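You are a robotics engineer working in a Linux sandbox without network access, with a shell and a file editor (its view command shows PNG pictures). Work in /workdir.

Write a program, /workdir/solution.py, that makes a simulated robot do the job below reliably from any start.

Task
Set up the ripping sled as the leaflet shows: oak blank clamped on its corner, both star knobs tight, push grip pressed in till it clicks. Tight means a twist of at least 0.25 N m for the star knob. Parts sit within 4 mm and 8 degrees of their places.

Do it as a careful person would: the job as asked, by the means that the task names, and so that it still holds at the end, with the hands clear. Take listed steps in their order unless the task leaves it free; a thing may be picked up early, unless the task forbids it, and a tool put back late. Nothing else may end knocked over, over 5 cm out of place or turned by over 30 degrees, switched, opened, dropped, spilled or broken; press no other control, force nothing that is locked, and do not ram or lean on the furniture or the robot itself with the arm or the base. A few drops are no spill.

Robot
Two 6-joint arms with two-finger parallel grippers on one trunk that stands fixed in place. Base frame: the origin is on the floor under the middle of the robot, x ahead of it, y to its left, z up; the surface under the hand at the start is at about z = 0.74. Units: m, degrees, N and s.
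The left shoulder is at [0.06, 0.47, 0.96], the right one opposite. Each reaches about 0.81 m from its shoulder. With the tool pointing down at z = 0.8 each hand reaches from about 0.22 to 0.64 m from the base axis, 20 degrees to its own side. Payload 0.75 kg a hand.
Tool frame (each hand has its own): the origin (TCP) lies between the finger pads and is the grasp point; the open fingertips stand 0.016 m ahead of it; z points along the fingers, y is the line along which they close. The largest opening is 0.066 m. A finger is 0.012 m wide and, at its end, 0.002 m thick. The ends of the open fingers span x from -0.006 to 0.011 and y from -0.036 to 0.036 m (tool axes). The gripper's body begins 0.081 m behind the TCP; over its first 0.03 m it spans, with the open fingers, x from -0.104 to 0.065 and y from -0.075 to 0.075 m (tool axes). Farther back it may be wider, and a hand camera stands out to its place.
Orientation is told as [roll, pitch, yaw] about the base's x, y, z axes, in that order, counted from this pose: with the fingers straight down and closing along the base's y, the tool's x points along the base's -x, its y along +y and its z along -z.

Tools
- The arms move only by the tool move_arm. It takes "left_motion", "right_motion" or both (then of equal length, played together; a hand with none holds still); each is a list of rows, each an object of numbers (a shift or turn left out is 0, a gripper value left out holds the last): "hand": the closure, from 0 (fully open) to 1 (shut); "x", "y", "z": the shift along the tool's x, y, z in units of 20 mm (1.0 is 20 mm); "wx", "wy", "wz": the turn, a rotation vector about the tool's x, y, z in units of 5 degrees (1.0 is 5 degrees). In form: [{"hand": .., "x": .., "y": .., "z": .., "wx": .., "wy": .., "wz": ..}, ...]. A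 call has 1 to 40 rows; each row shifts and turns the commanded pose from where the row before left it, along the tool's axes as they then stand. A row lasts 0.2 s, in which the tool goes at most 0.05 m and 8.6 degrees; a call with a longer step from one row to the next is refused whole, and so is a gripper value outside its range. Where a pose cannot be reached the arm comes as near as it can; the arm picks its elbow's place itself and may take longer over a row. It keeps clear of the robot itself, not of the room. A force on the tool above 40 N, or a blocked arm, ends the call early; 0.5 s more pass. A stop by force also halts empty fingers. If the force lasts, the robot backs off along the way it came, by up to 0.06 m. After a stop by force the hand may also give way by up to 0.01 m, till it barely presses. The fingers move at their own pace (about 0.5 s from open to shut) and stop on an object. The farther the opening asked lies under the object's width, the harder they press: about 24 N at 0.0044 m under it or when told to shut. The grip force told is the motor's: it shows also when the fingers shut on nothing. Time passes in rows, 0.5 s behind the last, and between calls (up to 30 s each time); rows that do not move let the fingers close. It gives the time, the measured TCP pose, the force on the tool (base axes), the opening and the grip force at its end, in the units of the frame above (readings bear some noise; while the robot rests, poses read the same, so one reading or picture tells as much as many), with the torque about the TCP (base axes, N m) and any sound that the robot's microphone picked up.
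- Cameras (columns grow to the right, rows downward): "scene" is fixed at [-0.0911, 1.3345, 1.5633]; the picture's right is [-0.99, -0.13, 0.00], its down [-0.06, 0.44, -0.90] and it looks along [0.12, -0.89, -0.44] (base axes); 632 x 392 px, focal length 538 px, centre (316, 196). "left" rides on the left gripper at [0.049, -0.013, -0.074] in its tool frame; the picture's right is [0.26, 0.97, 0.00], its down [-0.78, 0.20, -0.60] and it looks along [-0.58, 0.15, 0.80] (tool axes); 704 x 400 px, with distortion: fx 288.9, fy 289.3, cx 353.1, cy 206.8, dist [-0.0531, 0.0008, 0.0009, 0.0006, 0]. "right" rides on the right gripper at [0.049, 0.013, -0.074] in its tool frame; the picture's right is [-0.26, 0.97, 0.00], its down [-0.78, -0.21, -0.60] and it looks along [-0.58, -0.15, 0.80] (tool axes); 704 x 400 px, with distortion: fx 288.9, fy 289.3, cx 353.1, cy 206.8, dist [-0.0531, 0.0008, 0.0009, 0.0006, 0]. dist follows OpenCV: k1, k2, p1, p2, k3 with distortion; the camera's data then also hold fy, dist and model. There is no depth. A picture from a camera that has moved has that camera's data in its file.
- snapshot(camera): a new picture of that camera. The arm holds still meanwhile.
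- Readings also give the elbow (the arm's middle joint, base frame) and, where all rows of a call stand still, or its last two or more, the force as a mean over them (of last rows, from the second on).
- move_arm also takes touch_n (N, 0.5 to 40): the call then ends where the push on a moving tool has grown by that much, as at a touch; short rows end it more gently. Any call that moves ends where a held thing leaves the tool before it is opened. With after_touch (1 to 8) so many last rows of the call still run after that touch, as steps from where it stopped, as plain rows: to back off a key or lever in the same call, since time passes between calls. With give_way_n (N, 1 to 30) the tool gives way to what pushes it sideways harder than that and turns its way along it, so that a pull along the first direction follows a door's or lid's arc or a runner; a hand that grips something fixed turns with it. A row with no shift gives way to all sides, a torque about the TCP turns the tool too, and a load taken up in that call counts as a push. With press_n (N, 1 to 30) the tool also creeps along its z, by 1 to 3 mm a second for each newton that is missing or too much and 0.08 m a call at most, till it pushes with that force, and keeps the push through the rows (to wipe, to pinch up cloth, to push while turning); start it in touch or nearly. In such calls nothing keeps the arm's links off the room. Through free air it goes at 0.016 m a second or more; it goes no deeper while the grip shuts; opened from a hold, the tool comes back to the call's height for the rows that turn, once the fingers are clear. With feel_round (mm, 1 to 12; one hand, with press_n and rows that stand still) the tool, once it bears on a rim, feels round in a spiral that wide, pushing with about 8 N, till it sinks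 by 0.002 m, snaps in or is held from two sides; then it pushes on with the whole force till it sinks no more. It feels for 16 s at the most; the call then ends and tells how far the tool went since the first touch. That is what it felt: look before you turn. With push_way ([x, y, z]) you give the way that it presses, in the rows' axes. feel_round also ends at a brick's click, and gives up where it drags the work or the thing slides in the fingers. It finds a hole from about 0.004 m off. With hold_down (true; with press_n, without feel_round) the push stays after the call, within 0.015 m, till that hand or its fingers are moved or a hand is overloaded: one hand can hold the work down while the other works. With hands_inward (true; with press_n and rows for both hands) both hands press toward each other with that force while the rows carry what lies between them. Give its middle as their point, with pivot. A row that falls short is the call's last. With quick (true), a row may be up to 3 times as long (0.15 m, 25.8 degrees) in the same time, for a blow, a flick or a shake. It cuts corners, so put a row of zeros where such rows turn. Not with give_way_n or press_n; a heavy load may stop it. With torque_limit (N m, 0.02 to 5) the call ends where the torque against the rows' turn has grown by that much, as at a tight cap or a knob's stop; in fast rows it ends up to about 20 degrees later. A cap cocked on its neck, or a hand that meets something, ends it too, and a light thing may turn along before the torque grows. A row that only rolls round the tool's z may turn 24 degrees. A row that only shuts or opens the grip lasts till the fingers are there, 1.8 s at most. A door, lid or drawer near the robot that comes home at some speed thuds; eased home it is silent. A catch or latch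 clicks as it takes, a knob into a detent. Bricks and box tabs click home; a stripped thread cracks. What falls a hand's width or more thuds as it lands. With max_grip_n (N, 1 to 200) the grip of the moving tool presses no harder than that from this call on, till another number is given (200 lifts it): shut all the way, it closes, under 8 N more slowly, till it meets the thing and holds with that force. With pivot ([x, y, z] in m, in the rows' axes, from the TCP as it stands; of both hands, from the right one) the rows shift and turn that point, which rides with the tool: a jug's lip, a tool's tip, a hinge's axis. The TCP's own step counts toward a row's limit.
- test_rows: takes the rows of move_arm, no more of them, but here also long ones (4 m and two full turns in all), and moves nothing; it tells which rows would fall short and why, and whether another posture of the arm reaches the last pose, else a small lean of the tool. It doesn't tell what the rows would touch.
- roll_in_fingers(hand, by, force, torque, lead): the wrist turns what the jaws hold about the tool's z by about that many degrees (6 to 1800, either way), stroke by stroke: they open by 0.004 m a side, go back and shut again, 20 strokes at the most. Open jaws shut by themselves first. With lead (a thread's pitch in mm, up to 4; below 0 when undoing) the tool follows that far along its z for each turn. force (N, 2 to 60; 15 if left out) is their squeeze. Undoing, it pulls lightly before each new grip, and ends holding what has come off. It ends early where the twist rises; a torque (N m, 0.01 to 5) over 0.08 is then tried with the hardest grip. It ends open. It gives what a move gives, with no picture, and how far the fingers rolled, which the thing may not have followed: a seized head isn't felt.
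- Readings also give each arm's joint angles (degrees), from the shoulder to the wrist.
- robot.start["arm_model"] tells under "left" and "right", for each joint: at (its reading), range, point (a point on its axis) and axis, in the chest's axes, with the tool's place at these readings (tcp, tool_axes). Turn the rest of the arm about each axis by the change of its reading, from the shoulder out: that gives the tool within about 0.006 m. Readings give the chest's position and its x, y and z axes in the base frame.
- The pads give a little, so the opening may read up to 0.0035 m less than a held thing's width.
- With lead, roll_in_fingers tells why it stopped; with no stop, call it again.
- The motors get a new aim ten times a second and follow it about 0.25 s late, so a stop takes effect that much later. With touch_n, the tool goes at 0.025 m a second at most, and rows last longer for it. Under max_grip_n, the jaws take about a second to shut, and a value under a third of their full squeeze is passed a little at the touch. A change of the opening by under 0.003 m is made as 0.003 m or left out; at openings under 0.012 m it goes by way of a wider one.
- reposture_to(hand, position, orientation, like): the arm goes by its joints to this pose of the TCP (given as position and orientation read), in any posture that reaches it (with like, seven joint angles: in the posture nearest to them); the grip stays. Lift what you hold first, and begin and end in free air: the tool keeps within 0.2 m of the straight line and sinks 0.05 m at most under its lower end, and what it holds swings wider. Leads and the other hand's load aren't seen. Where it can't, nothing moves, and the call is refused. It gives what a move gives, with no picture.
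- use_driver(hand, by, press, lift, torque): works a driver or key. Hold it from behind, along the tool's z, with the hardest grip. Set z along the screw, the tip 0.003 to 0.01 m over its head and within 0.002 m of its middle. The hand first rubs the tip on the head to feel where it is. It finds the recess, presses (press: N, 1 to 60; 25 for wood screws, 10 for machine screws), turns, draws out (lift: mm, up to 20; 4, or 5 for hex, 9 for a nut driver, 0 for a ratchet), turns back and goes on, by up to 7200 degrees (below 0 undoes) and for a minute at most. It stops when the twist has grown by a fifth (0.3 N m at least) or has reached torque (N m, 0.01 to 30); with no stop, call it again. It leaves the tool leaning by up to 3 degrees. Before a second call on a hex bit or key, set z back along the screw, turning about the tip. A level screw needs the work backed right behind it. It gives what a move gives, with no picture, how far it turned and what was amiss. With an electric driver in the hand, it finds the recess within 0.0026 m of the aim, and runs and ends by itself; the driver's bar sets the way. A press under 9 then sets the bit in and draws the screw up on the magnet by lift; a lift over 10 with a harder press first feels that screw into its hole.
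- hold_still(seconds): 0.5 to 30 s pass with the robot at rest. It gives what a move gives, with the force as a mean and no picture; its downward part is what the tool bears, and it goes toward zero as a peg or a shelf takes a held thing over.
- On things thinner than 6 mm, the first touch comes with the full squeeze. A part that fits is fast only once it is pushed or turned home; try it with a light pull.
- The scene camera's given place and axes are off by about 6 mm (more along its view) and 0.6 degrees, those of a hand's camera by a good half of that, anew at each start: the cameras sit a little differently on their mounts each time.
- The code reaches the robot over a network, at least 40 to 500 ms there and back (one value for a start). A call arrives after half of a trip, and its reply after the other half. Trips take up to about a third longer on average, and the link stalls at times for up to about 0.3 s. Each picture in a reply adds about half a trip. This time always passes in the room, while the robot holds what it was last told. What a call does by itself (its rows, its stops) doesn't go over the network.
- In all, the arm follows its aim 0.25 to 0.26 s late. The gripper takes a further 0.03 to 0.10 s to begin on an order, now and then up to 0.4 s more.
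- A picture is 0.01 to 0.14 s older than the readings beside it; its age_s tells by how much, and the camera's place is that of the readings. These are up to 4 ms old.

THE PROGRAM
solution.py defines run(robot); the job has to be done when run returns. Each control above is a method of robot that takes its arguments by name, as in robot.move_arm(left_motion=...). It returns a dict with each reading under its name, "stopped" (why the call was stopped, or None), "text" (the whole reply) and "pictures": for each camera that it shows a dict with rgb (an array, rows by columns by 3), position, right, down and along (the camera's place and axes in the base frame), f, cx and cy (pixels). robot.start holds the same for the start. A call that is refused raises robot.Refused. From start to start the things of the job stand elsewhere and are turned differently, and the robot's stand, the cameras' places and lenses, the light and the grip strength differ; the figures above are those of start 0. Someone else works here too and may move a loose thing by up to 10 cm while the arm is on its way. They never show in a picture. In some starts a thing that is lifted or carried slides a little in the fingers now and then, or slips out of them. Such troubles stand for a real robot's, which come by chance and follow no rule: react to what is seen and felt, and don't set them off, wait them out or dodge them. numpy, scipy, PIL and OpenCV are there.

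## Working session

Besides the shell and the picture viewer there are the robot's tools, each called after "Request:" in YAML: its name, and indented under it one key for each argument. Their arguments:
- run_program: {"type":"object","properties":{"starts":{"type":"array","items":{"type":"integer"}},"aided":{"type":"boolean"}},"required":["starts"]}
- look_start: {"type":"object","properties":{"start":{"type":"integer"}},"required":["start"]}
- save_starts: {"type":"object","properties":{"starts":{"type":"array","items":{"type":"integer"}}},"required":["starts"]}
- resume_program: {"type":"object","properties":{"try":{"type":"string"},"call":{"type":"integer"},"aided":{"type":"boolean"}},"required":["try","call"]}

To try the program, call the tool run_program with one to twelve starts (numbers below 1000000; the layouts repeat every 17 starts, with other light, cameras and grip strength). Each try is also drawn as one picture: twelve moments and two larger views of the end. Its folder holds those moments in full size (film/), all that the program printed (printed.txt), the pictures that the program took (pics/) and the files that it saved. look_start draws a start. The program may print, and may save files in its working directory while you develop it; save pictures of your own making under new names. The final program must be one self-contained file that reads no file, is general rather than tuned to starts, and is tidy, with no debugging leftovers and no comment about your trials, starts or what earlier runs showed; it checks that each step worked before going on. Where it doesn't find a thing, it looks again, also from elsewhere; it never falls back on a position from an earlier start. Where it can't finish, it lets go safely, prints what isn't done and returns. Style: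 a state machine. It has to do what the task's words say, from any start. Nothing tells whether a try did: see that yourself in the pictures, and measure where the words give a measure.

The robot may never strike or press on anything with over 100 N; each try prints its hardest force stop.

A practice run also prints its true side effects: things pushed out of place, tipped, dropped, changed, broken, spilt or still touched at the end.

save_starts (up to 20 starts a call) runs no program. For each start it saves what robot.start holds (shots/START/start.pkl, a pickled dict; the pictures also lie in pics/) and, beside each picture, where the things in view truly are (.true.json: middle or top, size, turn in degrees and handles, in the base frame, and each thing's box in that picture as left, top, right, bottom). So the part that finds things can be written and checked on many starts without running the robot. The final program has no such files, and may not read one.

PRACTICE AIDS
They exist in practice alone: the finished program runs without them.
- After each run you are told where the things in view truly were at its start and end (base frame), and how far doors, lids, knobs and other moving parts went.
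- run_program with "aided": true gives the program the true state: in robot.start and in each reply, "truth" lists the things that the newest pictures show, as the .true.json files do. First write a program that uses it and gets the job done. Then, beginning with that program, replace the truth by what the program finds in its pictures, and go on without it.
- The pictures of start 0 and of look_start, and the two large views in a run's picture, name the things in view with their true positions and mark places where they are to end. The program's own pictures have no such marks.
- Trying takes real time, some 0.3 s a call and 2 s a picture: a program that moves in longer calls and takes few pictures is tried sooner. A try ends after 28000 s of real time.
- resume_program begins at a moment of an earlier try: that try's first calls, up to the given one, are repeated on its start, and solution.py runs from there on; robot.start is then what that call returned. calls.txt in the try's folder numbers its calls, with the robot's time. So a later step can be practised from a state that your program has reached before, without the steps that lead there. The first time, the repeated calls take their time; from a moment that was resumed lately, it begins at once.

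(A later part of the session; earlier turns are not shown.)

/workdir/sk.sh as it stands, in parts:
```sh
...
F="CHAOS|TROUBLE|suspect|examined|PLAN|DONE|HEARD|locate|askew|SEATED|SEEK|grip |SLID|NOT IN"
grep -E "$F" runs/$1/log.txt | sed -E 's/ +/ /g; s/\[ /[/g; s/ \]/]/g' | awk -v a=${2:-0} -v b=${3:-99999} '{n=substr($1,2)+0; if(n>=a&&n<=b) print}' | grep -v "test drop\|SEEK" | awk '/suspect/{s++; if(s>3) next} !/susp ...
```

View /workdir/v/a.png

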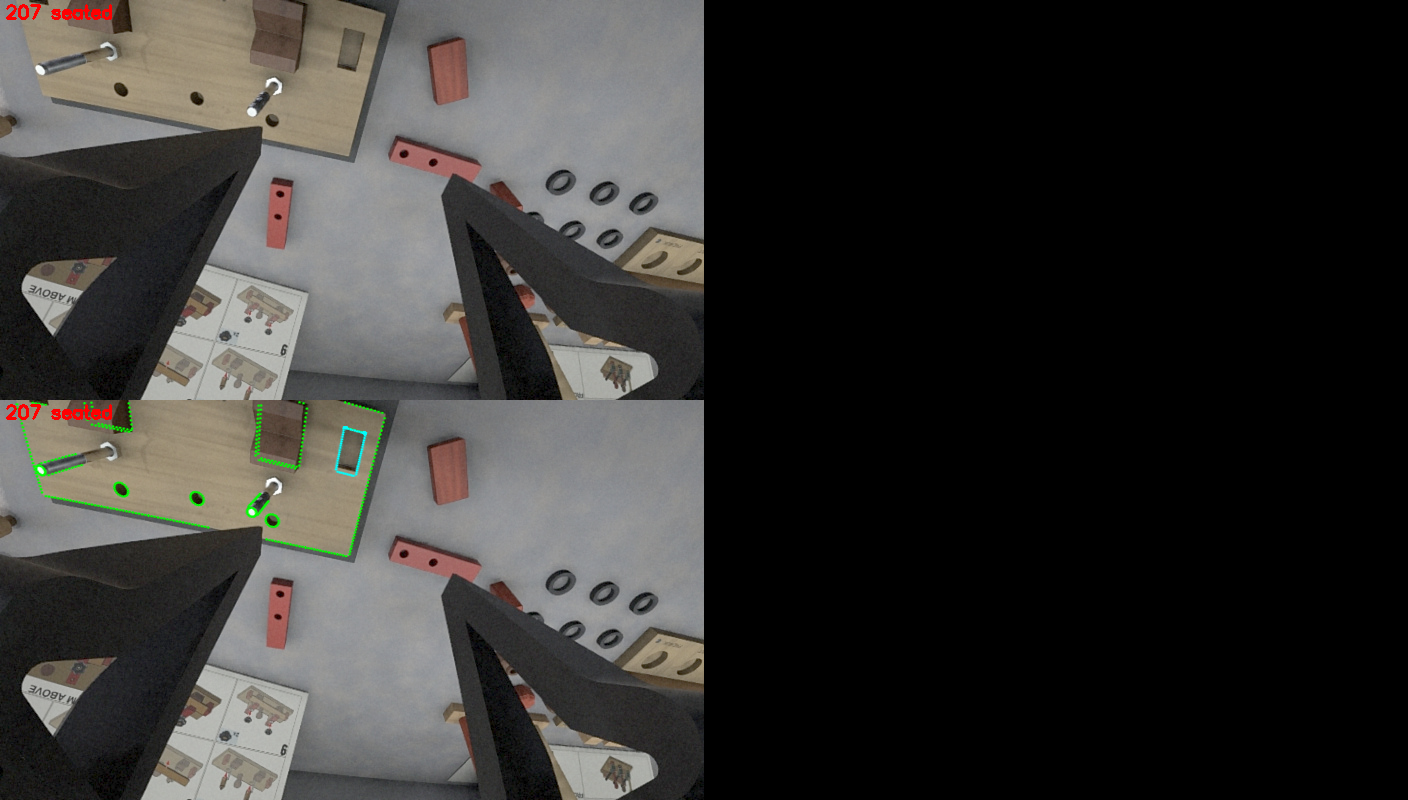

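```bash
cd /workdir && for f in runs/*/log.txt; do awk -v f=$f '/PLAN /{p=$0; n++} /CARRY|SET_DOWN|INSERT|FETCH|SCREW|TIGHTEN/{s=$2} /left the tool/{print f, $1, s, substr($0,index($0,"row"),22), substr(p,1,120)} END{}' $f; done | sed -E 's/ +/ /g; s/runs\///; s/\/log.txt//' | cut -c1-200; echo; for f in runs/02[0-5]*/log.txt; do echo $f $(grep -c "  grip " $f) $(grep -c " PLAN " $f) $(grep -c "left the tool" $f) $(grep -c SLID $f); done
```

```text
018_start7 [616] row 6 (right hand): th 
021_start112 [911] SCREW row 4 (right hand): th [594] PLAN star knob [ 509.2 -176. 752.3] right tilt 18 > 18 pad [ 0. -0. 18.] cost 0.88 to [502.8 -38.1 828.7]
022_start133 [70] FETCH row 7 (left hand): the [60] PLAN vee block [324.5 409.4 754.5] left tilt 0 > 0 pad [ 0. 0. 15.] cost 0.64 to [456.2 94.6 752.2]
022_start134 [73] FETCH row 6 (left hand): the [60] PLAN vee block [559. 192.2 755.6] left tilt 0 > 0 pad [ 0. 0. 15.] cost 0.64 to [455.9 43.1 753.1]
022_start134 [1542] CARRY row 11 (right hand): t [1529] PLAN washer [ 323.1 -310.5 754.3] right tilt 29 > 30 pad [0. 0. 3.] cost 2.83 to [496.8 42.8 827.1]
022_start134 [2469] SET_DOWN row 6 (left hand): the [2454] PLAN washer [350.9 -1.4 742.1] left tilt 0 ~ 0 pad [0. 0. 5.] cost 140.13 to [350. 0. 740.1]
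023_start5 [522] FETCH row 7 (left hand): the [513] PLAN clamp bar [536.4 118. 747.8] left tilt 6 ~ 6 pad [0. 0. 8.5] cost 4.25 to [325. 29. 739.1]
023_start6 [129] CARRY row 31 (left hand): th [118] PLAN vee block [499.1 103.6 775. ] left tilt 0 > 0 pad [15. 0. 19.] cost 2.47 to [460.7 49.5 752.4]
025_start27 [1089] SCREW row 6 (right hand): th [807] PLAN star knob [ 531.1 -175.3 752.9] right tilt 18 > 18 pad [-0. 0. 18.] cost 0.84 to [488.2 -38.9 829. ]
025_start28 [1075] SET_DOWN row 6 (right hand): th [1061] PLAN star knob [ 326.2 -275.1 749.4] right tilt 0 ~ 0 pad [ 0. 0. 18.] cost 8.37 to [ 325. -275. 737.9]
025_start28 [1201] CARRY row 4 (right hand): th [1191] PLAN star knob [ 325.3 -276.4 749.4] right tilt 36 ~ 36 pad [ 0. 0. 18.] cost 4.90 to [ 325. -275. 737.9]
025_start28 [1842] SET_DOWN row 10 (right hand): t [1830] PLAN star knob [ 326. -274.9 749.4] right tilt 0 ~ 0 pad [ 0. 0. 18.] cost 16.37 to [ 325. -275. 737.9]

runs/020_start2/log.txt 35 16 0 0
runs/020_start7/log.txt 21 29 0 0
runs/020_start9/log.txt 30 21 0 0
runs/021_start105/log.txt 42 31 0 0
runs/021_start106/log.txt 34 16 0 1
runs/021_start110/log.txt 11 11 0 0
runs/021_start112/log.txt 65 19 1 0
runs/022_start127/log.txt 56 22 0 1
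runs/022_start131/log.txt 48 18 0 1
runs/022_start132/log.txt 52 24 0 3
runs/022_start133/log.txt 56 22 1 0
runs/022_start134/log.txt 96 104 3 2
runs/022_start135/log.txt 59 22 0 0
runs/023_start0/log.txt 27 40 0 5
runs/023_start1/log.txt 13 16 0 0
runs/023_start3/log.txt 47 32 0 1
runs/023_start4/log.txt 2 2 0 0
runs/023_start5/log.txt 47 21 1 1
runs/023_start6/log.txt 24 26 1 1
runs/024_start6/log.txt 35 4 0 0
runs/025_start19/log.txt 18 20 0 2
runs/025_start24/log.txt 11 12 0 0
runs/025_start25/log.txt 47 30 0 0
runs/025_start26/log.txt 61 26 0 0
runs/025_start27/log.txt 65 28 1 2
runs/025_start28/log.txt 207 212 3 6
```

```bash
cd /workdir && cat src/g_space.py; cat src/e_parts.py | sed -n 1,179p
```

```text
from f_arm import *


# ---------------------------------------------------------------- free space

GRIPPER_BOXES = [((-25, 25), (-75, 75), (-108, -81)), ((25, 66), (-30, 30), (-100, -68)),
                 ((-106, -25), (-24, 24), (-150, -98)), ((-30, 30), (-32, 32), (-215, -108))]
# A finger's sections: z, then its span in x and its span out from the pad.
FINGER_SECTIONS = np.array([(16, -1.3, 8.4, 0, 2.3), (-34, -19.5, 19, 5, 24), (-50, -25, 28, 6.5, 28), (-81, -25, 22, 8, 32)])


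def skin(spans, spacing):
    """Points on the faces of a box."""
    axes = [np.linspace(a, b, max(2, round((b - a) / spacing) + 1)) for a, b in spans]
    grid = np.stack(np.meshgrid(*axes), -1).reshape(-1, 3)
    return grid[np.isclose(grid[:, :, None], np.array(spans)[None]).any((1, 2))]


def finger_skin():
    """Points all over a finger, in millimetres; toward its root they keep a margin round it."""
    rings = []
    for z in np.r_[16, 12, 8:-76:-6]:
        x0, x1, y0, y1 = (np.interp(-z, -FINGER_SECTIONS[:, 0], column) for column in FINGER_SECTIONS[:, 1:].T)
        margin = np.interp(-z, (-12, 30), (0, 2.5))
        ring = skin(((x0 - margin, x1 + margin), (y0, y1 + margin), (z - 100, z + 100)), 5.5)
        rings.append(ring[ring[:, 2] == np.unique(ring[:, 2])[1]] * [1, 1, 0] + [0, 0, z])
    return np.vstack(rings)


def gripper_shape():
    """The gripper and its nearly shut fingers, with room to spare."""
    shape = Shape(20 * MM)
    for x, y, z in np.array(GRIPPER_BOXES + [((-25, 28), (-40, 40), (-81, -20)), ((-5, 10), (-18, 18), (-20, 6))]) * MM:
        outline = rectangle(np.ptp(x) + 0.02, np.ptp(y) + 0.02, x.mean(), y.mean())
        shape.cage(outline, z[0] - 0.01, z[1] + 0.01)
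        shape.solid(prism_planes(outline, z[0] - 0.01, z[1] + 0.01))
    return shape


GRIPPER = gripper_shape()
BODY_SKIN = np.vstack([skin(spans, 13) for spans in GRIPPER_BOXES]) * MM
BODY_MARGIN = 5 * MM
FINGER_SKIN = finger_skin()
# The front edge of the platform that the arms stand on, with room to spare: its x and z.
PLATFORM = (0.178, 0.85)


def solid_span(planes, x, y):
    """How low and how high a convex solid reaches over these spots; beside it, infinity and minus infinity."""
    room = planes[:, 3] - x[..., None] * planes[:, 0] - y[..., None] * planes[:, 1]
    slope = np.where(np.abs(planes[:, 2]) < 1e-6, 1e-6, planes[:, 2])
    top = np.where(slope > 0, room / slope, np.inf).min(-1)
    bottom = np.where(slope < 0, room / slope, -np.inf).max(-1)
    return np.where(top > bottom, bottom, np.inf), np.where(top > bottom, top, -np.inf)


class Space:
    """How far any point is from the table and from what stands on it."""

    CELL = 2.5 * MM
    LAYER = 3 * MM
    CORNER = np.array([0.0, -0.8])
    X, Y = np.meshgrid(np.arange(400) * CELL + CORNER[0], np.arange(640) * CELL + CORNER[1], indexing="ij")
    FAR = 0.04

    def __init__(self, table, clutter, bare, bodies, hollow=False):
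        self.table = table
        self.heights = np.maximum(clutter, np.float32((self.X < PLATFORM[0]) * (PLATFORM[1] - table)))
        for shape, pose in bodies:
            self.stamp(self.heights, shape, shift(z=-table) @ pose, hollow)
        self.open = cv2.distanceTransform(np.uint8(bare & (self.heights < MM)), cv2.DIST_L2, 3) * self.CELL
        self.levels = np.r_[np.arange(40) * self.LAYER, 0.12 + np.arange(16) * 4 * self.LAYER]
        self.distance = np.empty((len(self.levels),) + self.X.shape, np.float16)
        below = np.zeros(self.X.shape, np.float32)
        for k, level in enumerate(self.levels):
            beside = cv2.distanceTransform((self.heights < level).astype(np.uint8), cv2.DIST_L2, 3) * self.CELL
            rise = level - self.levels[max(k - 1, 0)]
            below = np.minimum(np.minimum(np.maximum(beside - self.CELL / 2, 0), below + rise), self.FAR)
            self.distance[k] = below

    @classmethod
    def cells(cls, points):
        index = np.rint((points[..., :2] - cls.CORNER) / cls.CELL).astype(np.intp)
        return np.clip(index[..., 0], 0, cls.X.shape[0] - 1), np.clip(index[..., 1], 0, cls.X.shape[1] - 1)

    @classmethod
    def stamp(cls, heights, shape, pose, hollow=False):
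        rows, cols = cls.cells(apply(pose, shape.cloud()))
        area = np.s_[max(rows.min() - 8, 0):rows.max() + 9, max(cols.min() - 8, 0):cols.max() + 9]
        for planes, cavities in shape.solids:
            placed = moved_planes(planes, pose)
            placed[:, 3] += 0.6 * MM * (1 - np.abs(placed[:, 2]))
            tops = solid_span(placed, cls.X[area], cls.Y[area])[1]
            for cavity in cavities if hollow else ():
                low, high = solid_span(moved_planes(cavity, pose), cls.X[area], cls.Y[area])
                tops = np.where(high > tops, np.minimum(low, tops), tops)
            heights[area] = np.maximum(heights[area], tops)

    def clear(self, poses, points):
        """For each pose, the least distance of these points of it from anything; below zero within something."""
        where = np.float32(points) @ np.float32(poses[..., :3, :3]).swapaxes(-1, -2) + np.float32(poses[..., None, :3, 3])
        rows, cols = self.cells(where)
        z = where[..., 2] - self.table
        layer = np.clip(np.searchsorted(self.levels, z) - 1, 0, len(self.levels) - 1)
        over = z - self.heights[rows, cols]
        return np.minimum(self.distance[layer, rows, cols] + self.LAYER / 2, over).min(-1)

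    def room(self, poses, points):
        """For each pose, how much bare table there is all round under these points of it."""
        return self.open[self.cells(points @ poses[:, :3, :3].swapaxes(1, 2) + poses[:, None, :3, 3])].min(1)

    def gripper(self, poses, width):
        """The fingers' clearance, or what the body's counts for, whose place is less sure."""
        fingers = self.clear(poses, np.vstack(on_fingers(FINGER_SKIN, width)))
        return np.minimum(fingers, 0.6 * (self.clear(poses, BODY_SKIN) - BODY_MARGIN))
from d_hand import *


# ---------------------------------------------------------------- the kit, in millimetres

def mm(*values):
    return np.array(values, float) * MM


def box_shape(size_x, size_y, height, x=0.0, cavities=(), spacing=1.5):
    shape = Shape(spacing * MM)
    outline = rectangle(*mm(size_x, size_y, x))
    shape.cage(outline, 0, height * MM)
    shape.solid(prism_planes(outline, 0, height * MM), cavities)
    return shape


def sled_shape():
    """The origin is the middle of the plate's top; the holes for posts and grip are on its +x side."""
    shape, cavities = Shape(3 * MM), []
    plate = rectangle(*mm(129, 300))
    shape.loop(plate, 0)
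    shape.circle(*mm(6.05, 0, 38, 0))
    for side in (-1, 1):
        for size_x, size_y, y, depth in ((49.3, 37.3, 70, 8), (31.2, 17.2, 129, 14)):
            pocket = rectangle(*mm(size_x, size_y, -32, side * y))
            shape.loop(pocket, 0)
            shape.loop(pocket, -depth * MM)
            cavities.append(prism_planes(pocket, -depth * MM, 0.01))
        stud = mm(10, side * 70)
        shape.circle(*mm(6.25, 0, 44, side * 70))
        shape.lathe([mm(3.95, 40), mm(3.95, 74)], *stud)
        shape.circle(*mm(3.1, 76), *stud)
        shape.solid(prism_planes(polygon(3.95 * MM, *stud), 0, 75.5 * MM))
    shape.solid(prism_planes(plate, -18 * MM, 0), cavities)
    return shape


def vee_shape():
    shape = Shape(1.5 * MM)
    profile = mm((-24, 0), (24, 0), (24, 29.8), (14, 29.8), (0, 15.8), (-14, 29.8), (-24, 29.8))
    for (x, z), (x0, z0) in zip(profile, np.roll(profile, 1, 0)):
        shape.line((x, -18 * MM, z), (x, 18 * MM, z))
        for y in mm(-18, 18):
            shape.line((x, y, z), (x0, y, z0))
    groove = np.array([[1, 0, -1, -15.8 * MM], [-1, 0, -1, -15.8 * MM]]) / math.sqrt(2)
    shape.solid(prism_planes(rectangle(*mm(48, 36)), 0, 29.8 * MM), [groove])
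    return shape


def post_shape():
    shape = Shape(1.2 * MM)
    shape.rod(*mm(5.7, 0, 13))
    shape.rod(*mm(11, 13, 62))
    shape.lathe(mm((3.95, 62), (3.95, 73)))
    shape.circle(*mm(3.95, 62))
    shape.circle(*mm(2.55, 74.8))
    shape.solid(prism_planes(polygon(3.95 * MM), *mm(62, 74)))
    return shape


def grip_shape():
    shape = Shape(1.2 * MM)
    profile = mm((12.2, 12.8), (11.4, 19), (9.4, 24), (9.3, 37), (10.8, 44), (14.3, 50), (16.6, 55), (17.4, 60),
                 (17.2, 65), (16.4, 69), (14.5, 72), (9.6, 75.3), (4, 77.3))
    shape.rod(*mm(5.95, 0, 12.8))
    shape.circle(*profile[0])
    shape.lathe(profile)
    for radius, z0, z1 in ((11.6, 12.8, 18), (9, 18, 74), (13.8, 50, 71.5), (16.2, 55, 68.5)):
        shape.solid(prism_planes(polygon(radius * MM), *mm(z0, z1)))
    return shape


def bar_shape():
    """The origin lies under the stud's hole; the hole for the heel post's pin is on its +x side."""
    shape = box_shape(100.3, 23.8, 15.9, -4)
    for x in (0, 34):
        shape.circle(*mm(4.95, 15.9, x))
    return shape


def washer_shape():
    shape = Shape(1.0 * MM)
    shape.circle(*mm(12.1, 2))
    shape.circle(*mm(4.5, 2))
    shape.solid(prism_planes(polygon(11.8 * MM), 0, 1.8 * MM))
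    return shape


def knob_shape():
    """A lobe points along x."""
    shape = Shape(1.2 * MM)
    angle = np.arange(96) * 2 * math.pi / 96
    for mean, z in ((16.75, 23), (18.3, 12.8)):
        radius = mean + 1.57 * np.cos(6 * angle)
        rim = np.c_[radius * np.cos(angle), radius * np.sin(angle), np.full(96, z)] * MM
        shape.add(rim, unit(np.roll(rim, -1, 0) - np.roll(rim, 1, 0)))
    shape.circle(*mm(6.4, 23))
    shape.circle(*mm(4.4, 23))
    shape.circle(*mm(5.1, 0))
    shape.rod(*mm(9.05, 0, 7.3))
    shape.solid(prism_planes(polygon(9 * MM), *mm(7.3, 13.3)))
    shape.solid(prism_planes(polygon(19.4 * MM, sides=6), *mm(13.3, 22.8)))
    return shape


def blank_shape():
    """The origin is the blank's middle; it is long along y."""
    shape = Shape(2.5 * MM)
    outline = rectangle(*mm(29.2, 238.3))
    shape.cage(outline, *mm(-14.6, 14.6))
    shape.solid(prism_planes(outline, *mm(-14.6, 14.6)))
    return shape


def rack_shape():
    shape = box_shape(176, 36, 18, spacing=2.5)
    for x in (-65, 65):
        shape.circle(*mm(6.5, 18, x))
    return shape


def rail_shape():
    """The holder of the washers: a flat foot with a ridge along it."""
    shape = box_shape(90, 40, 4, spacing=2)
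    ridge = rectangle(*mm(90, 8))
    shape.loop(ridge, 12 * MM)
    shape.solid(prism_planes(ridge, 0, 12 * MM))
    return shape


def rest(height, about_x=0, about_y=0):
    return frame(rot_y(about_y * DEG) @ rot_x(about_x * DEG), (0, 0, height * MM))


class Kind:
    """One kind of thing.

    tint: its log red and log blue against green, beside the table's; rests: the ways it can lie, the usual one
    first; turns: how many turns about its z leave it the same; flips: the same for turns about its x or y;
    pinches: where the fingers may take it: the point between the pads, their axis, the width there, a demerit;
    leans: it may well lie askew; rim: the fingers can take it all round, though it doesn't look the same.
    """

    def __init__(self, name, shape, tint, rests, turns, flips=(1, 1), pinches=(), count=1, leans=False, rim=False):
        self.name, self.shape, self.tint, self.rests, self.turns = name, shape, tint, rests, turns
        self.pinches, self.count, self.leans, self.round = pinches, count, leans, turns > 12
        self.cloud = shape.cloud()
        self.middle = np.round((self.cloud.min(0) + self.cloud.max(0)) / 2, 5)
        self.radius = float(np.linalg.norm(self.cloud - self.middle, axis=1).max())
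        self.alike = np.array([shift(*self.middle) @ frame(rot_z(a) @ rot_y(b) @ rot_x(c)) @ shift(*-self.middle)
                               for a in circle(turns) for b in circle(flips[1]) for c in circle(flips[0])])
        self.as_good = np.array([frame(rot_z(a)) for a in circle(24)]) if rim else self.alike

    def lying(self, pose):
        """The number of the rest that this pose comes nearest to."""
        return int(np.argmax([((way @ self.alike)[:, 2, :3] @ pose[2, :3]).max() for way in self.rests]))


SLED = Kind("sled", sled_shape(), (0.12, -0.27), [rest(21)], 1)
RACK = Kind("rack", rack_shape(), (0.16, -0.26), [rest(0)], 2)
RAIL = Kind("washer rail", rail_shape(), (0.17, -0.28), [rest(0)], 2)
VEE = Kind("vee block", vee_shape(), (0.28, -0.21), [rest(0), rest(24, 0, 90), rest(18, 90), rest(29.8, 180)], 2,
           count=2, pinches=[((0, 0, 15), "y", 36, 0), ((15, 0, 19), "y", 36, 2), ((0, 0, 17), "x", 48, 0.3)])
STOP = Kind("end stop", box_shape(29.4, 15.4, 51.7), (0.74, -0.23), [rest(0), rest(7.7, 90), rest(14.7, 0, 90)], 2, (2, 1),
            count=2, pinches=[((0, 0, z), axis, width, (z - 26) / 20) for z in (26, 35, 44) for axis, width in (("y", 16), ("x", 30))])
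GRIP = Kind("push grip", grip_shape(), (0.28, -0.2), [rest(10.1, 0, 83)], 24,
            leans=True, pinches=[((0, 0, 21), "y", 21.6, 0), ((0, 0, 29), "y", 18.8, 0), ((0, 0, 61), "y", 34.8, 1)])
POST = Kind("heel post", post_shape(), (0.23, -0.33), [rest(0), rest(11, 0, 90)], 24,
            count=2, pinches=[((0, 0, z), "y", 22, (z - 28) / 20) for z in (28, 40, 52)])
BLANK = Kind("blank", blank_shape(), (0.21, -0.38), [rest(15)], 2, (1, 4),
             pinches=[((0, y, 0), "x", 30, y / 12) for y in (0, 22)])
BAR = Kind("clamp bar", bar_shape(), (0.7, -0.07), [rest(0), rest(54.2, 0, -90), rest(11.9, 90)], 1, (2, 1),
           count=2, pinches=[((x, 0, 8.5), "y", 24, abs(x) / 25) for x in (0, 17, -22)] + [((-20, 0, 8), "z", 16, 2)])
WASHER = Kind("washer", washer_shape(), (0, 0), [rest(0), rest(5, 0, 38)], 24,
              count=2, leans=True, pinches=[((0, 0, z), "y", 24, (z - 2.5) ** 2 / 2.5) for z in (1.5, 3, 5.2, 6.2, 7.2)])
KNOB = Kind("star knob", knob_shape(), (0, 0), [rest(0), rest(8.4, 0, 60), rest(19, 0, 90), rest(23, 180)], 6,
            count=2, rim=True, pinches=[((0, 0, 18), "y", 38.5, 0), ((0, 0, 15.5), "y", 38.5, 3), ((0, 0, 3), "y", 18, 1)])
KINDS = [RACK, RAIL, BLANK, BAR, VEE, STOP, POST, GRIP, KNOB, WASHER]
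```

```bash
cd /workdir && cat src/h_find.py; cat off.py src/z_dev.py
```

```text
from g_space import *


# ---------------------------------------------------------------- finding things

NO_MATCH = Match(np.eye(4), np.zeros((6, 6)), 0.0, 0)


def best(matches):
    return max(matches, key=lambda match: match.merit, default=NO_MATCH)


def surest(matches):
    return sorted(matches, key=lambda match: -match.sureness)


class Thing:
    """A thing on the table, in a hand, or in its seat on the sled."""

    def __init__(self, kind, pose, carrier=None):
        self.kind = kind
        self.place(pose, carrier)

    def place(self, pose, carrier=None, snug=False):
        """It is at this pose, and from now on rides with the carrier, if any; a snug one can't move on it."""
        self.carrier, self.local, self.snug = carrier, inv(carrier.pose()) @ pose if carrier else pose, snug

    @property
    def pose(self):
        return self.carrier.pose() @ self.local if self.carrier else self.local

    @property
    def middle(self):
        return apply(self.pose, self.kind.middle)


def bodies(things, but=None):
    return [(thing.kind.shape, thing.pose) for thing in things if thing is not but]


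def likeness(view, tint):
    """How much each pixel has this tint; no tint at all stands for black."""
    colour = view.colour()
    off = np.linalg.norm(colour[..., :2] - np.float32(tint), axis=2) / (0.045 + 0.14 * norm(tint))
    return np.exp(-0.5 * off ** 2) * (1 if any(tint) else np.clip(-colour[..., 2] / 0.25 - 0.4, 0, 1))


def from_above(sight, image, height):
    """The image laid on a level plane, cell by cell; zero where it doesn't reach."""
    x, y = Space.X[::4, ::4], Space.Y[::4, ::4]
    seen = apply(inv(sight.camera), np.stack([x, y, np.full(x.shape, height)], -1))
    covered = (seen[..., 2] > 0.55 * np.hypot(seen[..., 0], seen[..., 1])) & (np.linalg.norm(seen, axis=2) < 0.62)
    at = np.dstack([sight.view.pixels(seen), covered]).astype(np.float32)
    at = cv2.warpAffine(at, np.array([[4.0, 0, 0], [0, 4, 0]]), Space.X.shape[::-1])
    return cv2.remap(image, np.where(at[..., 2:] > 0.999, at[..., :2], np.float32(-9)), None, cv2.INTER_NEAREST)


def colour_seeds(kind, way, sights, floor, taken, count):
    """The places on the table where the pictures show the most of this kind's colour within its footprint."""
    middle, level = apply(way, kind.middle), floor + np.median(apply(way, kind.cloud)[:, 2])
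    total = sum(from_above(sight, np.float32(np.dstack([likeness(sight.view, kind.tint) * sight.view.free,
                                                        sight.view.free])), level) for sight in sights)
    plan = total[..., 0] / (total[..., 1] + 0.4 + len(sights) / 12) * ~taken
    footprint = (apply(way, kind.cloud) - middle)[:, :2]
    half = int(kind.radius / Space.CELL) + 6
    yaws, responses = np.arange(0, 180, 6 if kind.radius > 0.045 else 30) * DEG, []
    for yaw in yaws:
        inside = np.zeros((2 * half + 1,) * 2, np.float32)
        corners = np.rint((footprint @ rot_z(yaw)[:2, :2].T)[:, ::-1] / Space.CELL + half).astype(np.int32)
        cv2.fillConvexPoly(inside, cv2.convexHull(corners), 1)
        around = cv2.dilate(inside, np.ones((9, 9))) - inside
        responses.append(cv2.filter2D(plan, -1, inside / inside.sum() - 0.7 * around / around.sum()))
    best, seeds = np.max(responses, 0), []
    while len(seeds) < count and best.max() > 0.12:
        cell = np.unravel_index(best.argmax(), best.shape)
        spot = (Space.X[cell], Space.Y[cell], floor)
        seeds.append(frame(rot_z(yaws[np.argmax([response[cell] for response in responses])]), spot))
        best[np.hypot(Space.X - spot[0], Space.Y - spot[1]) < max(0.025, kind.radius / 2)] = 0
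    return seeds


def nearest(sights, kind, spot, count):
    """The sights that show the most of a thing at this spot from nearest by."""
    ring = spot + np.c_[polygon(0.7 * kind.radius), np.full(12, 0.01)]
    worth = []
    for sight in sights:
        seen = apply(inv(sight.camera), ring)
        worth.append((sight.view.shows(sight.view.pixels(seen)) & (seen[:, 2] > 0.03)).mean() / norm(seen.mean(0)))
    return [sights[k] for k in np.argsort(worth)[::-1][:count] if worth[k] > 1.1]


def resting(kind, pose, across, turn, rise, lean):
    """How far a resting thing may be from a pose, in its own axes; millimetres and degrees."""
    change = adjoint(inv(pose) @ shift(*apply(pose, kind.middle)))
    return change @ spread(across, across, rise, lean, lean, turn) @ change.T


def squared(kind, pose, table):
    """The nearest pose in which a thing rests squarely on the table, the rail or the sled; None if it is far from any."""
    way = kind.rests[kind.lying(pose)]
    ups = (way @ kind.alike)[:, 2, :3] @ pose[:3, :3].T
    up, middle = ups[ups[:, 2].argmax()], apply(pose, kind.middle)
    heights = table + apply(way, kind.middle)[2] + mm(0, 12, 21)
    height = heights[np.abs(heights - middle[2]).argmin()]
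    if up[2] < math.cos(9 * DEG) or abs(height - middle[2]) > 4.5 * MM:
        return None
    return frame(rot(np.cross(up, UP)) @ pose[:3, :3], [*middle[:2], height]) @ shift(*-kind.middle)


def lay_over(kind, pose, cov, sights, others, widths=(4, 2.5, 1.5, 1, 0.8)):
    return fit([(sight.view, sight.camera, others) for sight in sights], kind.shape, pose, cov, widths)


def search(kind, way, seed, reach, sights, others, keep=2):
    """Looks for a thing that lies this way within reach of the seed, and gives its best matches."""
    sights = nearest(sights, kind, seed[:3, 3], 6)
    if not sights:
        return []
    if kind.radius > 0.045:
        yaws = [a + half for a in range(-8, 9, 4) for half in (0, 180)[:3 - kind.turns]]
    else:
        upright = abs(way[2, 2]) > 0.99
        yaws = [0] if upright and kind.round else np.arange(0, 360 / (kind.turns if upright else 1), 12)
    steps = np.arange(-reach, reach + MM, 3 * MM)
    shifts = np.array([shift(x, y) for x in steps for y in steps])
    poses, scores = [], []
    for yaw in yaws:
        pose = seed @ frame(rot_z(yaw * DEG)) @ shift(*-apply(way, kind.middle)[:2]) @ way
        poses.append(shifts @ pose)
        scores.append(sum(scan(sight.view, kind.shape, inv(sight.camera) @ pose, inv(pose) @ poses[-1],
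                               5 if norm(sight.camera[:3, 3] - seed[:3, 3]) > 0.22 else 9, 80) for sight in sights[:3]))
    return [lay_over(kind, pose, resting(kind, pose, 4, 6, *((3, 7) if kind.leans else (1, 0.3))), sights, others)
            for pose in peaks(np.concatenate(scores), np.concatenate(poses), keep, 9 * MM)]


def roam(sight, shape, pose, cov, others, reach=42):
    """Looks for the sled within so many millimetres, and some degrees, of a pose."""
    steps, heights = np.linspace(-reach, reach, 15), (-20, 0, 20) if cov[2, 2] > (3 * MM) ** 2 else (0,)
    motions = np.array([frame(rot_z(a * DEG), mm(x, y, z))
                        for a in range(-12, 13, 3) for x in steps for y in steps for z in heights])
    scores = scan(sight.view, shape, inv(sight.camera) @ pose, motions, 13)
    return best(fit([(sight.view, sight.camera, others)], shape, pose, cov, (8, 5, 3, 2, 1.2, 0.8, 0.8), pose @ motion)
                for motion in peaks(scores, motions, 4, reach / 5 * MM))


def find_sled(sight, shape, table, cov):
    """The best match for the sled anywhere in a picture."""
    seeds = colour_seeds(SLED, SLED.rests[0], [sight], table, np.zeros(Space.X.shape, bool), 2)
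    return best(roam(sight, shape, seed @ frame(rot_z(turn)) @ SLED.rests[0], cov, []) for seed in seeds for turn in circle(2))


def tinted(kind, pose, sights):
    """How much of this kind's colour the pictures show at a pose."""
    inner = apply(pose, 0.6 * kind.cloud[::5] + 0.4 * kind.middle)
    values = []
    for sight in nearest(sights, kind, apply(pose, kind.middle), 4):
        row, col, shown = sight.view.cell(sight.view.pixels(apply(inv(sight.camera), inner)))
        values += list(likeness(sight.view, kind.tint)[row[shown], col[shown]])
    return np.mean(values) if values else 0.0


def footprints(things, table, margin=0.0):
    heights = np.zeros(Space.X.shape, np.float32)
    for shape, pose in bodies(things):
        Space.stamp(heights, shape, shift(z=-table) @ pose)
    return cv2.distanceTransform(np.uint8(heights < MM), cv2.DIST_L2, 3) * Space.CELL <= margin


def apart(kind, pose, thing):
    """Whether a thing of this kind at this pose is clear of another one's inside."""
    inner = apply(inv(thing.pose) @ pose, 0.5 * (kind.cloud[::4] + kind.middle))
    within = np.any([(inner @ planes[:, :3].T < planes[:, 3]).all(1) for planes, _ in thing.kind.shape.solids], 0)
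    return within.mean() < 0.15 and (thing.kind is not kind or norm(apply(pose, kind.middle) - thing.middle) > 0.014)


def is_new(kind, pose, sights, known):
    """Whether there is room at this pose for a thing of this kind, and its colour."""
    return all(apart(kind, pose, thing) for thing in known) and (not any(kind.tint) or tinted(kind, pose, sights) > 0.4)


def seeds_for(kind, sights, table, known, count):
    """Where to look for so many things of a kind as they are laid out: each a way to lie, a spot and the reach round it."""
    if kind is WASHER:
        return [(way, thing.pose @ shift(x, 0, 12 * MM - 1.4 * way[2, 3]), 24 * MM)
                for way in kind.rests for thing in known if thing.kind is RAIL for x in mm(-24, 24)]
    way, taken = kind.rests[0], footprints(known, table)
    return [(way, seed, 12 * MM) for seed in colour_seeds(kind, way, sights, table, taken, count + (3 if kind.radius > 0.045 else 11))]


def find(kind, seeds, sights, known, count):
    """Up to so many things of this kind near the seeds that are not among the known ones."""
    others, found = bodies(known), []
    matches = [match for way, seed, reach in seeds for match in search(kind, way, seed, reach, sights, others)]
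    for match in surest(matches):
        if len(found) >= count and is_new(kind, match.pose, sights, known + found): say("   next", kind.name, match.merit, match.sureness, apply(match.pose, kind.middle) / MM); break  #dev
        if len(found) < count and match.sureness > 0.43 and is_new(kind, match.pose, sights, known + found):
            found.append(Thing(kind, match.pose))
            say("found", kind.name, match.merit, match.sureness, found[-1].middle / MM, "lying", kind.lying(match.pose))  #dev
    return found


def lies(kind):
    """The turns in which a thing can lie on level ground, at small steps."""
    step, turns = min(12 * DEG, 7 * MM / kind.radius), []
    for way in kind.rests[:1 if kind is WASHER else None]:
        alike = kind.turns if abs(way[2, 2]) > 0.99 else 1
        turns += [rot_z(yaw) @ way[:3, :3] for yaw in np.arange(0, (360 / alike - 4) * DEG, step)]
    return turns


def tumbles(kind):
    """Turns of all sorts."""
    return Rotation.random(500 if kind.round else 3000, random_state=0).as_matrix()


def fallen(kind, turns, spot, reach, sights, ground, propped):
    """The scores and the poses of the best guesses for a thing that lies on the ground within reach of a spot.

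    A propped thing has to lie where the ground is uneven.
    """
    steps, marks, poses = np.arange(-reach, reach + MM, 4 * MM), [0.0], [np.eye(4)]
    spots = np.array([(spot[0] + x, spot[1] + y, ground.table) for x in steps for y in steps])
    sights = nearest(sights, kind, np.r_[spot[:2], ground.table], 3)
    tints = [cv2.blur(likeness(sight.view, kind.tint), (5, 5)) for sight in sights if any(kind.tint)]
    backs = [inv(sight.camera) for sight in sights]
    for turn in turns if sights else ():
        cloud = (kind.cloud[::len(kind.cloud) // 50] - kind.middle) @ turn.T
        under = ground.heights[Space.cells(spots[:, None] + cloud)]
        middles = spots + np.outer((under - cloud[:, 2]).max(1), UP)
        middles = middles[np.ptp(ground.heights[Space.cells(spots[:, None] + 1.25 * cloud)], axis=1) > 2 * MM] if propped else middles
        if tints:
            cells = [sight.view.cell(sight.view.pixels(apply(back, middles))) for sight, back in zip(sights, backs)]
            shares = [(tint[row, col] - 0.3) * shown for tint, (row, col, shown) in zip(tints, cells)]
            middles = middles[sum(shares) > 0]
        if len(middles):
            pose = frame(turn, middles.mean(0)) @ shift(*-kind.middle)
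            motions = np.tile(np.eye(4), (len(middles), 1, 1))
            motions[:, :3, 3] = (middles - middles.mean(0)) @ turn
            scores = np.mean([scan(sight.view, kind.shape, back @ pose, motions, 5 if norm(apply(back, spot)) > 0.22 else 9, 60)
                              for sight, back in zip(sights, backs)], 0)
            chosen = np.argsort(-scores)[:1 + 60 // len(turns)]
            marks, poses = marks + list(scores[chosen]), poses + list(pose @ motions[chosen])
    return np.array(marks), np.array(poses)


def misfit(kind, pose, ground, known):
    """How far a thing at this pose would sink into the table or a known thing, or float over them."""
    points = apply(pose, kind.cloud[::3])
    sunk = [np.sort(thing.kind.shape.depth(apply(inv(thing.pose), points)))[-4] for thing in known]
    return max(sunk + [ground.table - points[:, 2].min(), (points[:, 2] - ground.table - ground.heights[Space.cells(points)]).min()])


def likeliest(kind, poses, lean, sights, ground, known):
    """The matches, surest first, that these guesses lead to; the thing may lean by so many degrees."""
    others, matches = bodies(known), []
    for pose in poses:
        near = nearest(sights, kind, apply(pose, kind.middle), 4)
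        match = lay_over(kind, pose, resting(kind, pose, 4, 8, 3, lean), near, others, (6, 4, 2.5, 1.5, 1, 0.8))
        match.bonus = 0.1 * (tinted(kind, match.pose, near) - 0.5) - 30 * max(misfit(kind, match.pose, ground, known) - 3 * MM, 0)
        if is_new(kind, match.pose, sights, known):
            matches.append(match)
    return surest(matches)


def pick_out(kind, spot, reach, sights, ground, known):
    """The best match for a thing that lies within reach of a spot in any way at all."""
    matches, middle = [NO_MATCH], shift(*kind.middle)
    for turns, propped, count in ((lies(kind), False, 12), (tumbles(kind), True, 40)):
        if matches[0].sureness < 0.6:
            guesses = peaks(*fallen(kind, turns, spot, reach, sights, ground, propped), count, 8 * MM)
            matches = surest(matches + likeliest(kind, guesses, 10 if propped else 5, sights, ground, known))
    for steps in np.random.default_rng(0).normal(0, np.r_[mm(2.5, 2.5, 2.5), [6 * DEG] * 3], (3, 8, 6)):
        if 0.25 < matches[0].sureness < 0.6:
            guesses = [matches[0].pose @ middle @ nudge(step) @ inv(middle) for step in steps]
            matches = surest(matches + likeliest(kind, guesses, 10, sights, ground, known))
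    return matches[0]


def silhouettes(sight, things):
    """The pixels that these things cover, with a margin."""
    covered = np.zeros(sight.view.free.shape, np.uint8)
    for thing in things:
        seen = apply(inv(sight.camera) @ thing.pose, thing.kind.cloud[::3])
        seen = seen[seen[:, 2] > 0.5 * np.hypot(seen[:, 0], seen[:, 1])]
        if len(seen):
            cv2.fillConvexPoly(covered, cv2.convexHull(np.rint(sight.view.pixels(seen)).astype(np.int32)), 1)
    return cv2.dilate(covered, np.ones((11, 11))) > 0


def carve(sights, table, things):
    """How high things that aren't known reach over each cell, and which cells were seen to be bare table."""
    votes = []
    for sight in sights:
        view = sight.view
        edged = cv2.GaussianBlur(cv2.dilate(view.edges()[0], cv2.getStructuringElement(cv2.MORPH_CROSS, (3, 3))), (0, 0), 1)
        marked = (np.linalg.norm(view.colour()[..., :2], axis=2) > 0.1) | (edged > 0.63)
        telling = (cv2.erode(view.free, np.ones((5, 5))) > 0) & ~silhouettes(sight, things)
        votes.append(np.uint8(np.dstack([marked & telling, ~marked & telling])))
    heights, standing, bare = np.zeros(Space.X.shape, np.float32), True, None
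    for height in np.r_[2:40:6, 40:260:15] * MM:
        marks, clears = np.moveaxis(sum(from_above(sight, vote, table + height) for sight, vote in zip(sights, votes)), 2, 0)
        standing = standing & (marks >= 2) & (marks >= 3.0 * clears)
        heights[standing] = height * 1.25 + MM
        bare = (clears >= 2) & (clears >= 3.0 * marks) if bare is None else bare
    return cv2.dilate(cv2.erode(heights, np.ones((2, 2))), np.ones((3, 3))), bare
"""offline helpers: load_job(run, call) -> job, log ; sights_of(job, log, a, b)"""
import sys,pickle,time,io,resource
sys.path.insert(0,'/workdir/src')
from l_job import *
import l_job
from mont import mont
ALL={k.name:k for k in KINDS+[SLED]}
rss=lambda:resource.getrusage(resource.RUSAGE_SELF).ru_maxrss//1024
tl=lambda T:round(math.degrees(math.acos(min(1,-T[2,2]))))
def load_log(run): return pickle.load(open(f'/workdir/runs/{run}/log.pkl','rb'))
def load_job(log,call):
    class L(pickle.Unpickler):
        def persistent_load(s,name): return ALL.get(name) or log.get(name)
        def find_class(s,module,name): return getattr(l_job,name) if hasattr(l_job,name) and name[0].isupper() else super().find_class(module,name)
    name,data=log['keeps'][call]; job=L(io.BytesIO(data)).load(); job.rig.remap(); return job
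def sight_of(job,d):
    arm=job.rig.arms[d['side']=='right']; s=Sight.__new__(Sight); s.arm,s.q,s.width=arm,d['q'],d['w']
    s.view=View(dict(d['meta'],rgb=cv2.imdecode(d['jpg'],1)[...,::-1])); return s.mask()
def flush():
    print('\n'.join(LOG['text'])); LOG['text'].clear()
def cases(): return pickle.load(open('/workdir/v/cases.pkl','rb'))
def open_case(c):
    cl,b=pickle.load(open(f"/workdir/v/grid_{c['run']}.pkl",'rb'))
    job=load_job(dict(keeps=c['keeps'],clutter=cl,bare=b),c['call'])
    return job,[sight_of(job,d) for d in c['pics']]
import pickle, io, time, traceback, os  #dev
ALL = {kind.name: kind for kind in KINDS + [SLED]}  #dev
RESUME = None  #dev
def PATCH(job):  #dev
    if not hasattr(job.rig, "missing"): job.rig.missing = [Thing(job.missed[0], shift(*job.missed[1]) @ shift(*-job.missed[0].middle))] if job.missed else []  #dev
class Saver(pickle.Pickler):  #dev
    def persistent_id(self, o):  #dev
        if isinstance(o, Kind): return o.name  #dev
        if isinstance(o, (Space, Trouble, Sight)): return "none"  #dev
        if isinstance(o, dict) and "pictures" in o: return "reply"  #dev
        if o is LOG["robot"]: return "robot"  #dev
        if o is LOG.get("clutter") or o is LOG.get("bare"): return "clutter" if o is LOG["clutter"] else "bare"  #dev
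class Loader(pickle.Unpickler):  #dev
    def persistent_load(self, name): return ALL.get(name) or LOG.get(name)  #dev
    def find_class(self, module, name): return globals()[name] if name in globals() and name[0].isupper() else super().find_class(module, name)  #dev
def flat(o):  #dev
    return type(o).__name__, o.__dict__  #dev
def rebuild(name):  #dev
    return globals()[name].__new__(globals()[name])  #dev
def keep(job, state):  #dev
    import sys, types  #dev
    module = sys.modules.setdefault(Job.__module__, types.ModuleType(Job.__module__)); module.__dict__.update({k: v for k, v in globals().items() if isinstance(v, type)})  #dev
    LOG["clutter"], LOG["bare"] = job.rig.clutter, job.rig.bare  #dev
    f = io.BytesIO(); Saver(f).dump(job); LOG.setdefault("keeps", {})[LOG["count"]] = (state.__name__, f.getvalue())  #dev
def tell_plan(plan):  #dev
    tilt = lambda T: round(math.degrees(math.acos(min(1, -T[2, 2]))))  #dev
    say("PLAN", plan.thing.kind.name, plan.thing.middle / MM, plan.hold.arm.side, "tilt", tilt(plan.thing.pose @ plan.hold.grasp), ">" if plan.seat else "~", tilt(plan.target @ plan.hold.grasp), "pad", apply(plan.hold.grasp, PAD) / MM, "cost", float(plan.cost), "to", plan.target[:3, 3] / MM)  #dev
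def debug(robot):  #dev
    LOG["robot"], LOG["reply"] = robot, robot.start; t0 = time.process_time()  #dev
    if not RESUME:  #dev
        job = Job(robot); state = job.survey  #dev
    else:  #dev
        old = min((pickle.load(open(f"/workdir/v/ck/{name}.pkl", "rb")) for name in RESUME), key=lambda old: abs(old["clock"] - robot.start["clock"])); LOG.update(clutter=old["clutter"], bare=old["bare"], count=old["call"])  #dev
        job = Loader(io.BytesIO(old["data"])).load(); PATCH(job); job.rig.remap(); state = getattr(job, old["state"]); say("RESUMED", old["call"], old["clock"], robot.start["clock"])  #dev
    try:  #dev
        job.run(state)  #dev
    except Exception:  #dev
        say("CRASH", traceback.format_exc())  #dev
    finally:  #dev
        say("END cpu", round(time.process_time() - t0), "t", round(LOG.get("clock", 0)))  #dev
        del LOG["robot"], LOG["reply"]; pickle.dump(LOG, open("log.pkl", "wb")); open("log.txt", "w").write("\n".join(LOG["text"]) + "\n")  #dev
        print("\n".join(line[:150] for line in LOG["text"] if any(w in line for w in ("TROUBLE", "END", "NOT IN", "REFUSED", "SLID", "TWIST")) ) + "".join(line[-700:] for line in LOG["text"] if "CRASH" in line))  #dev
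```

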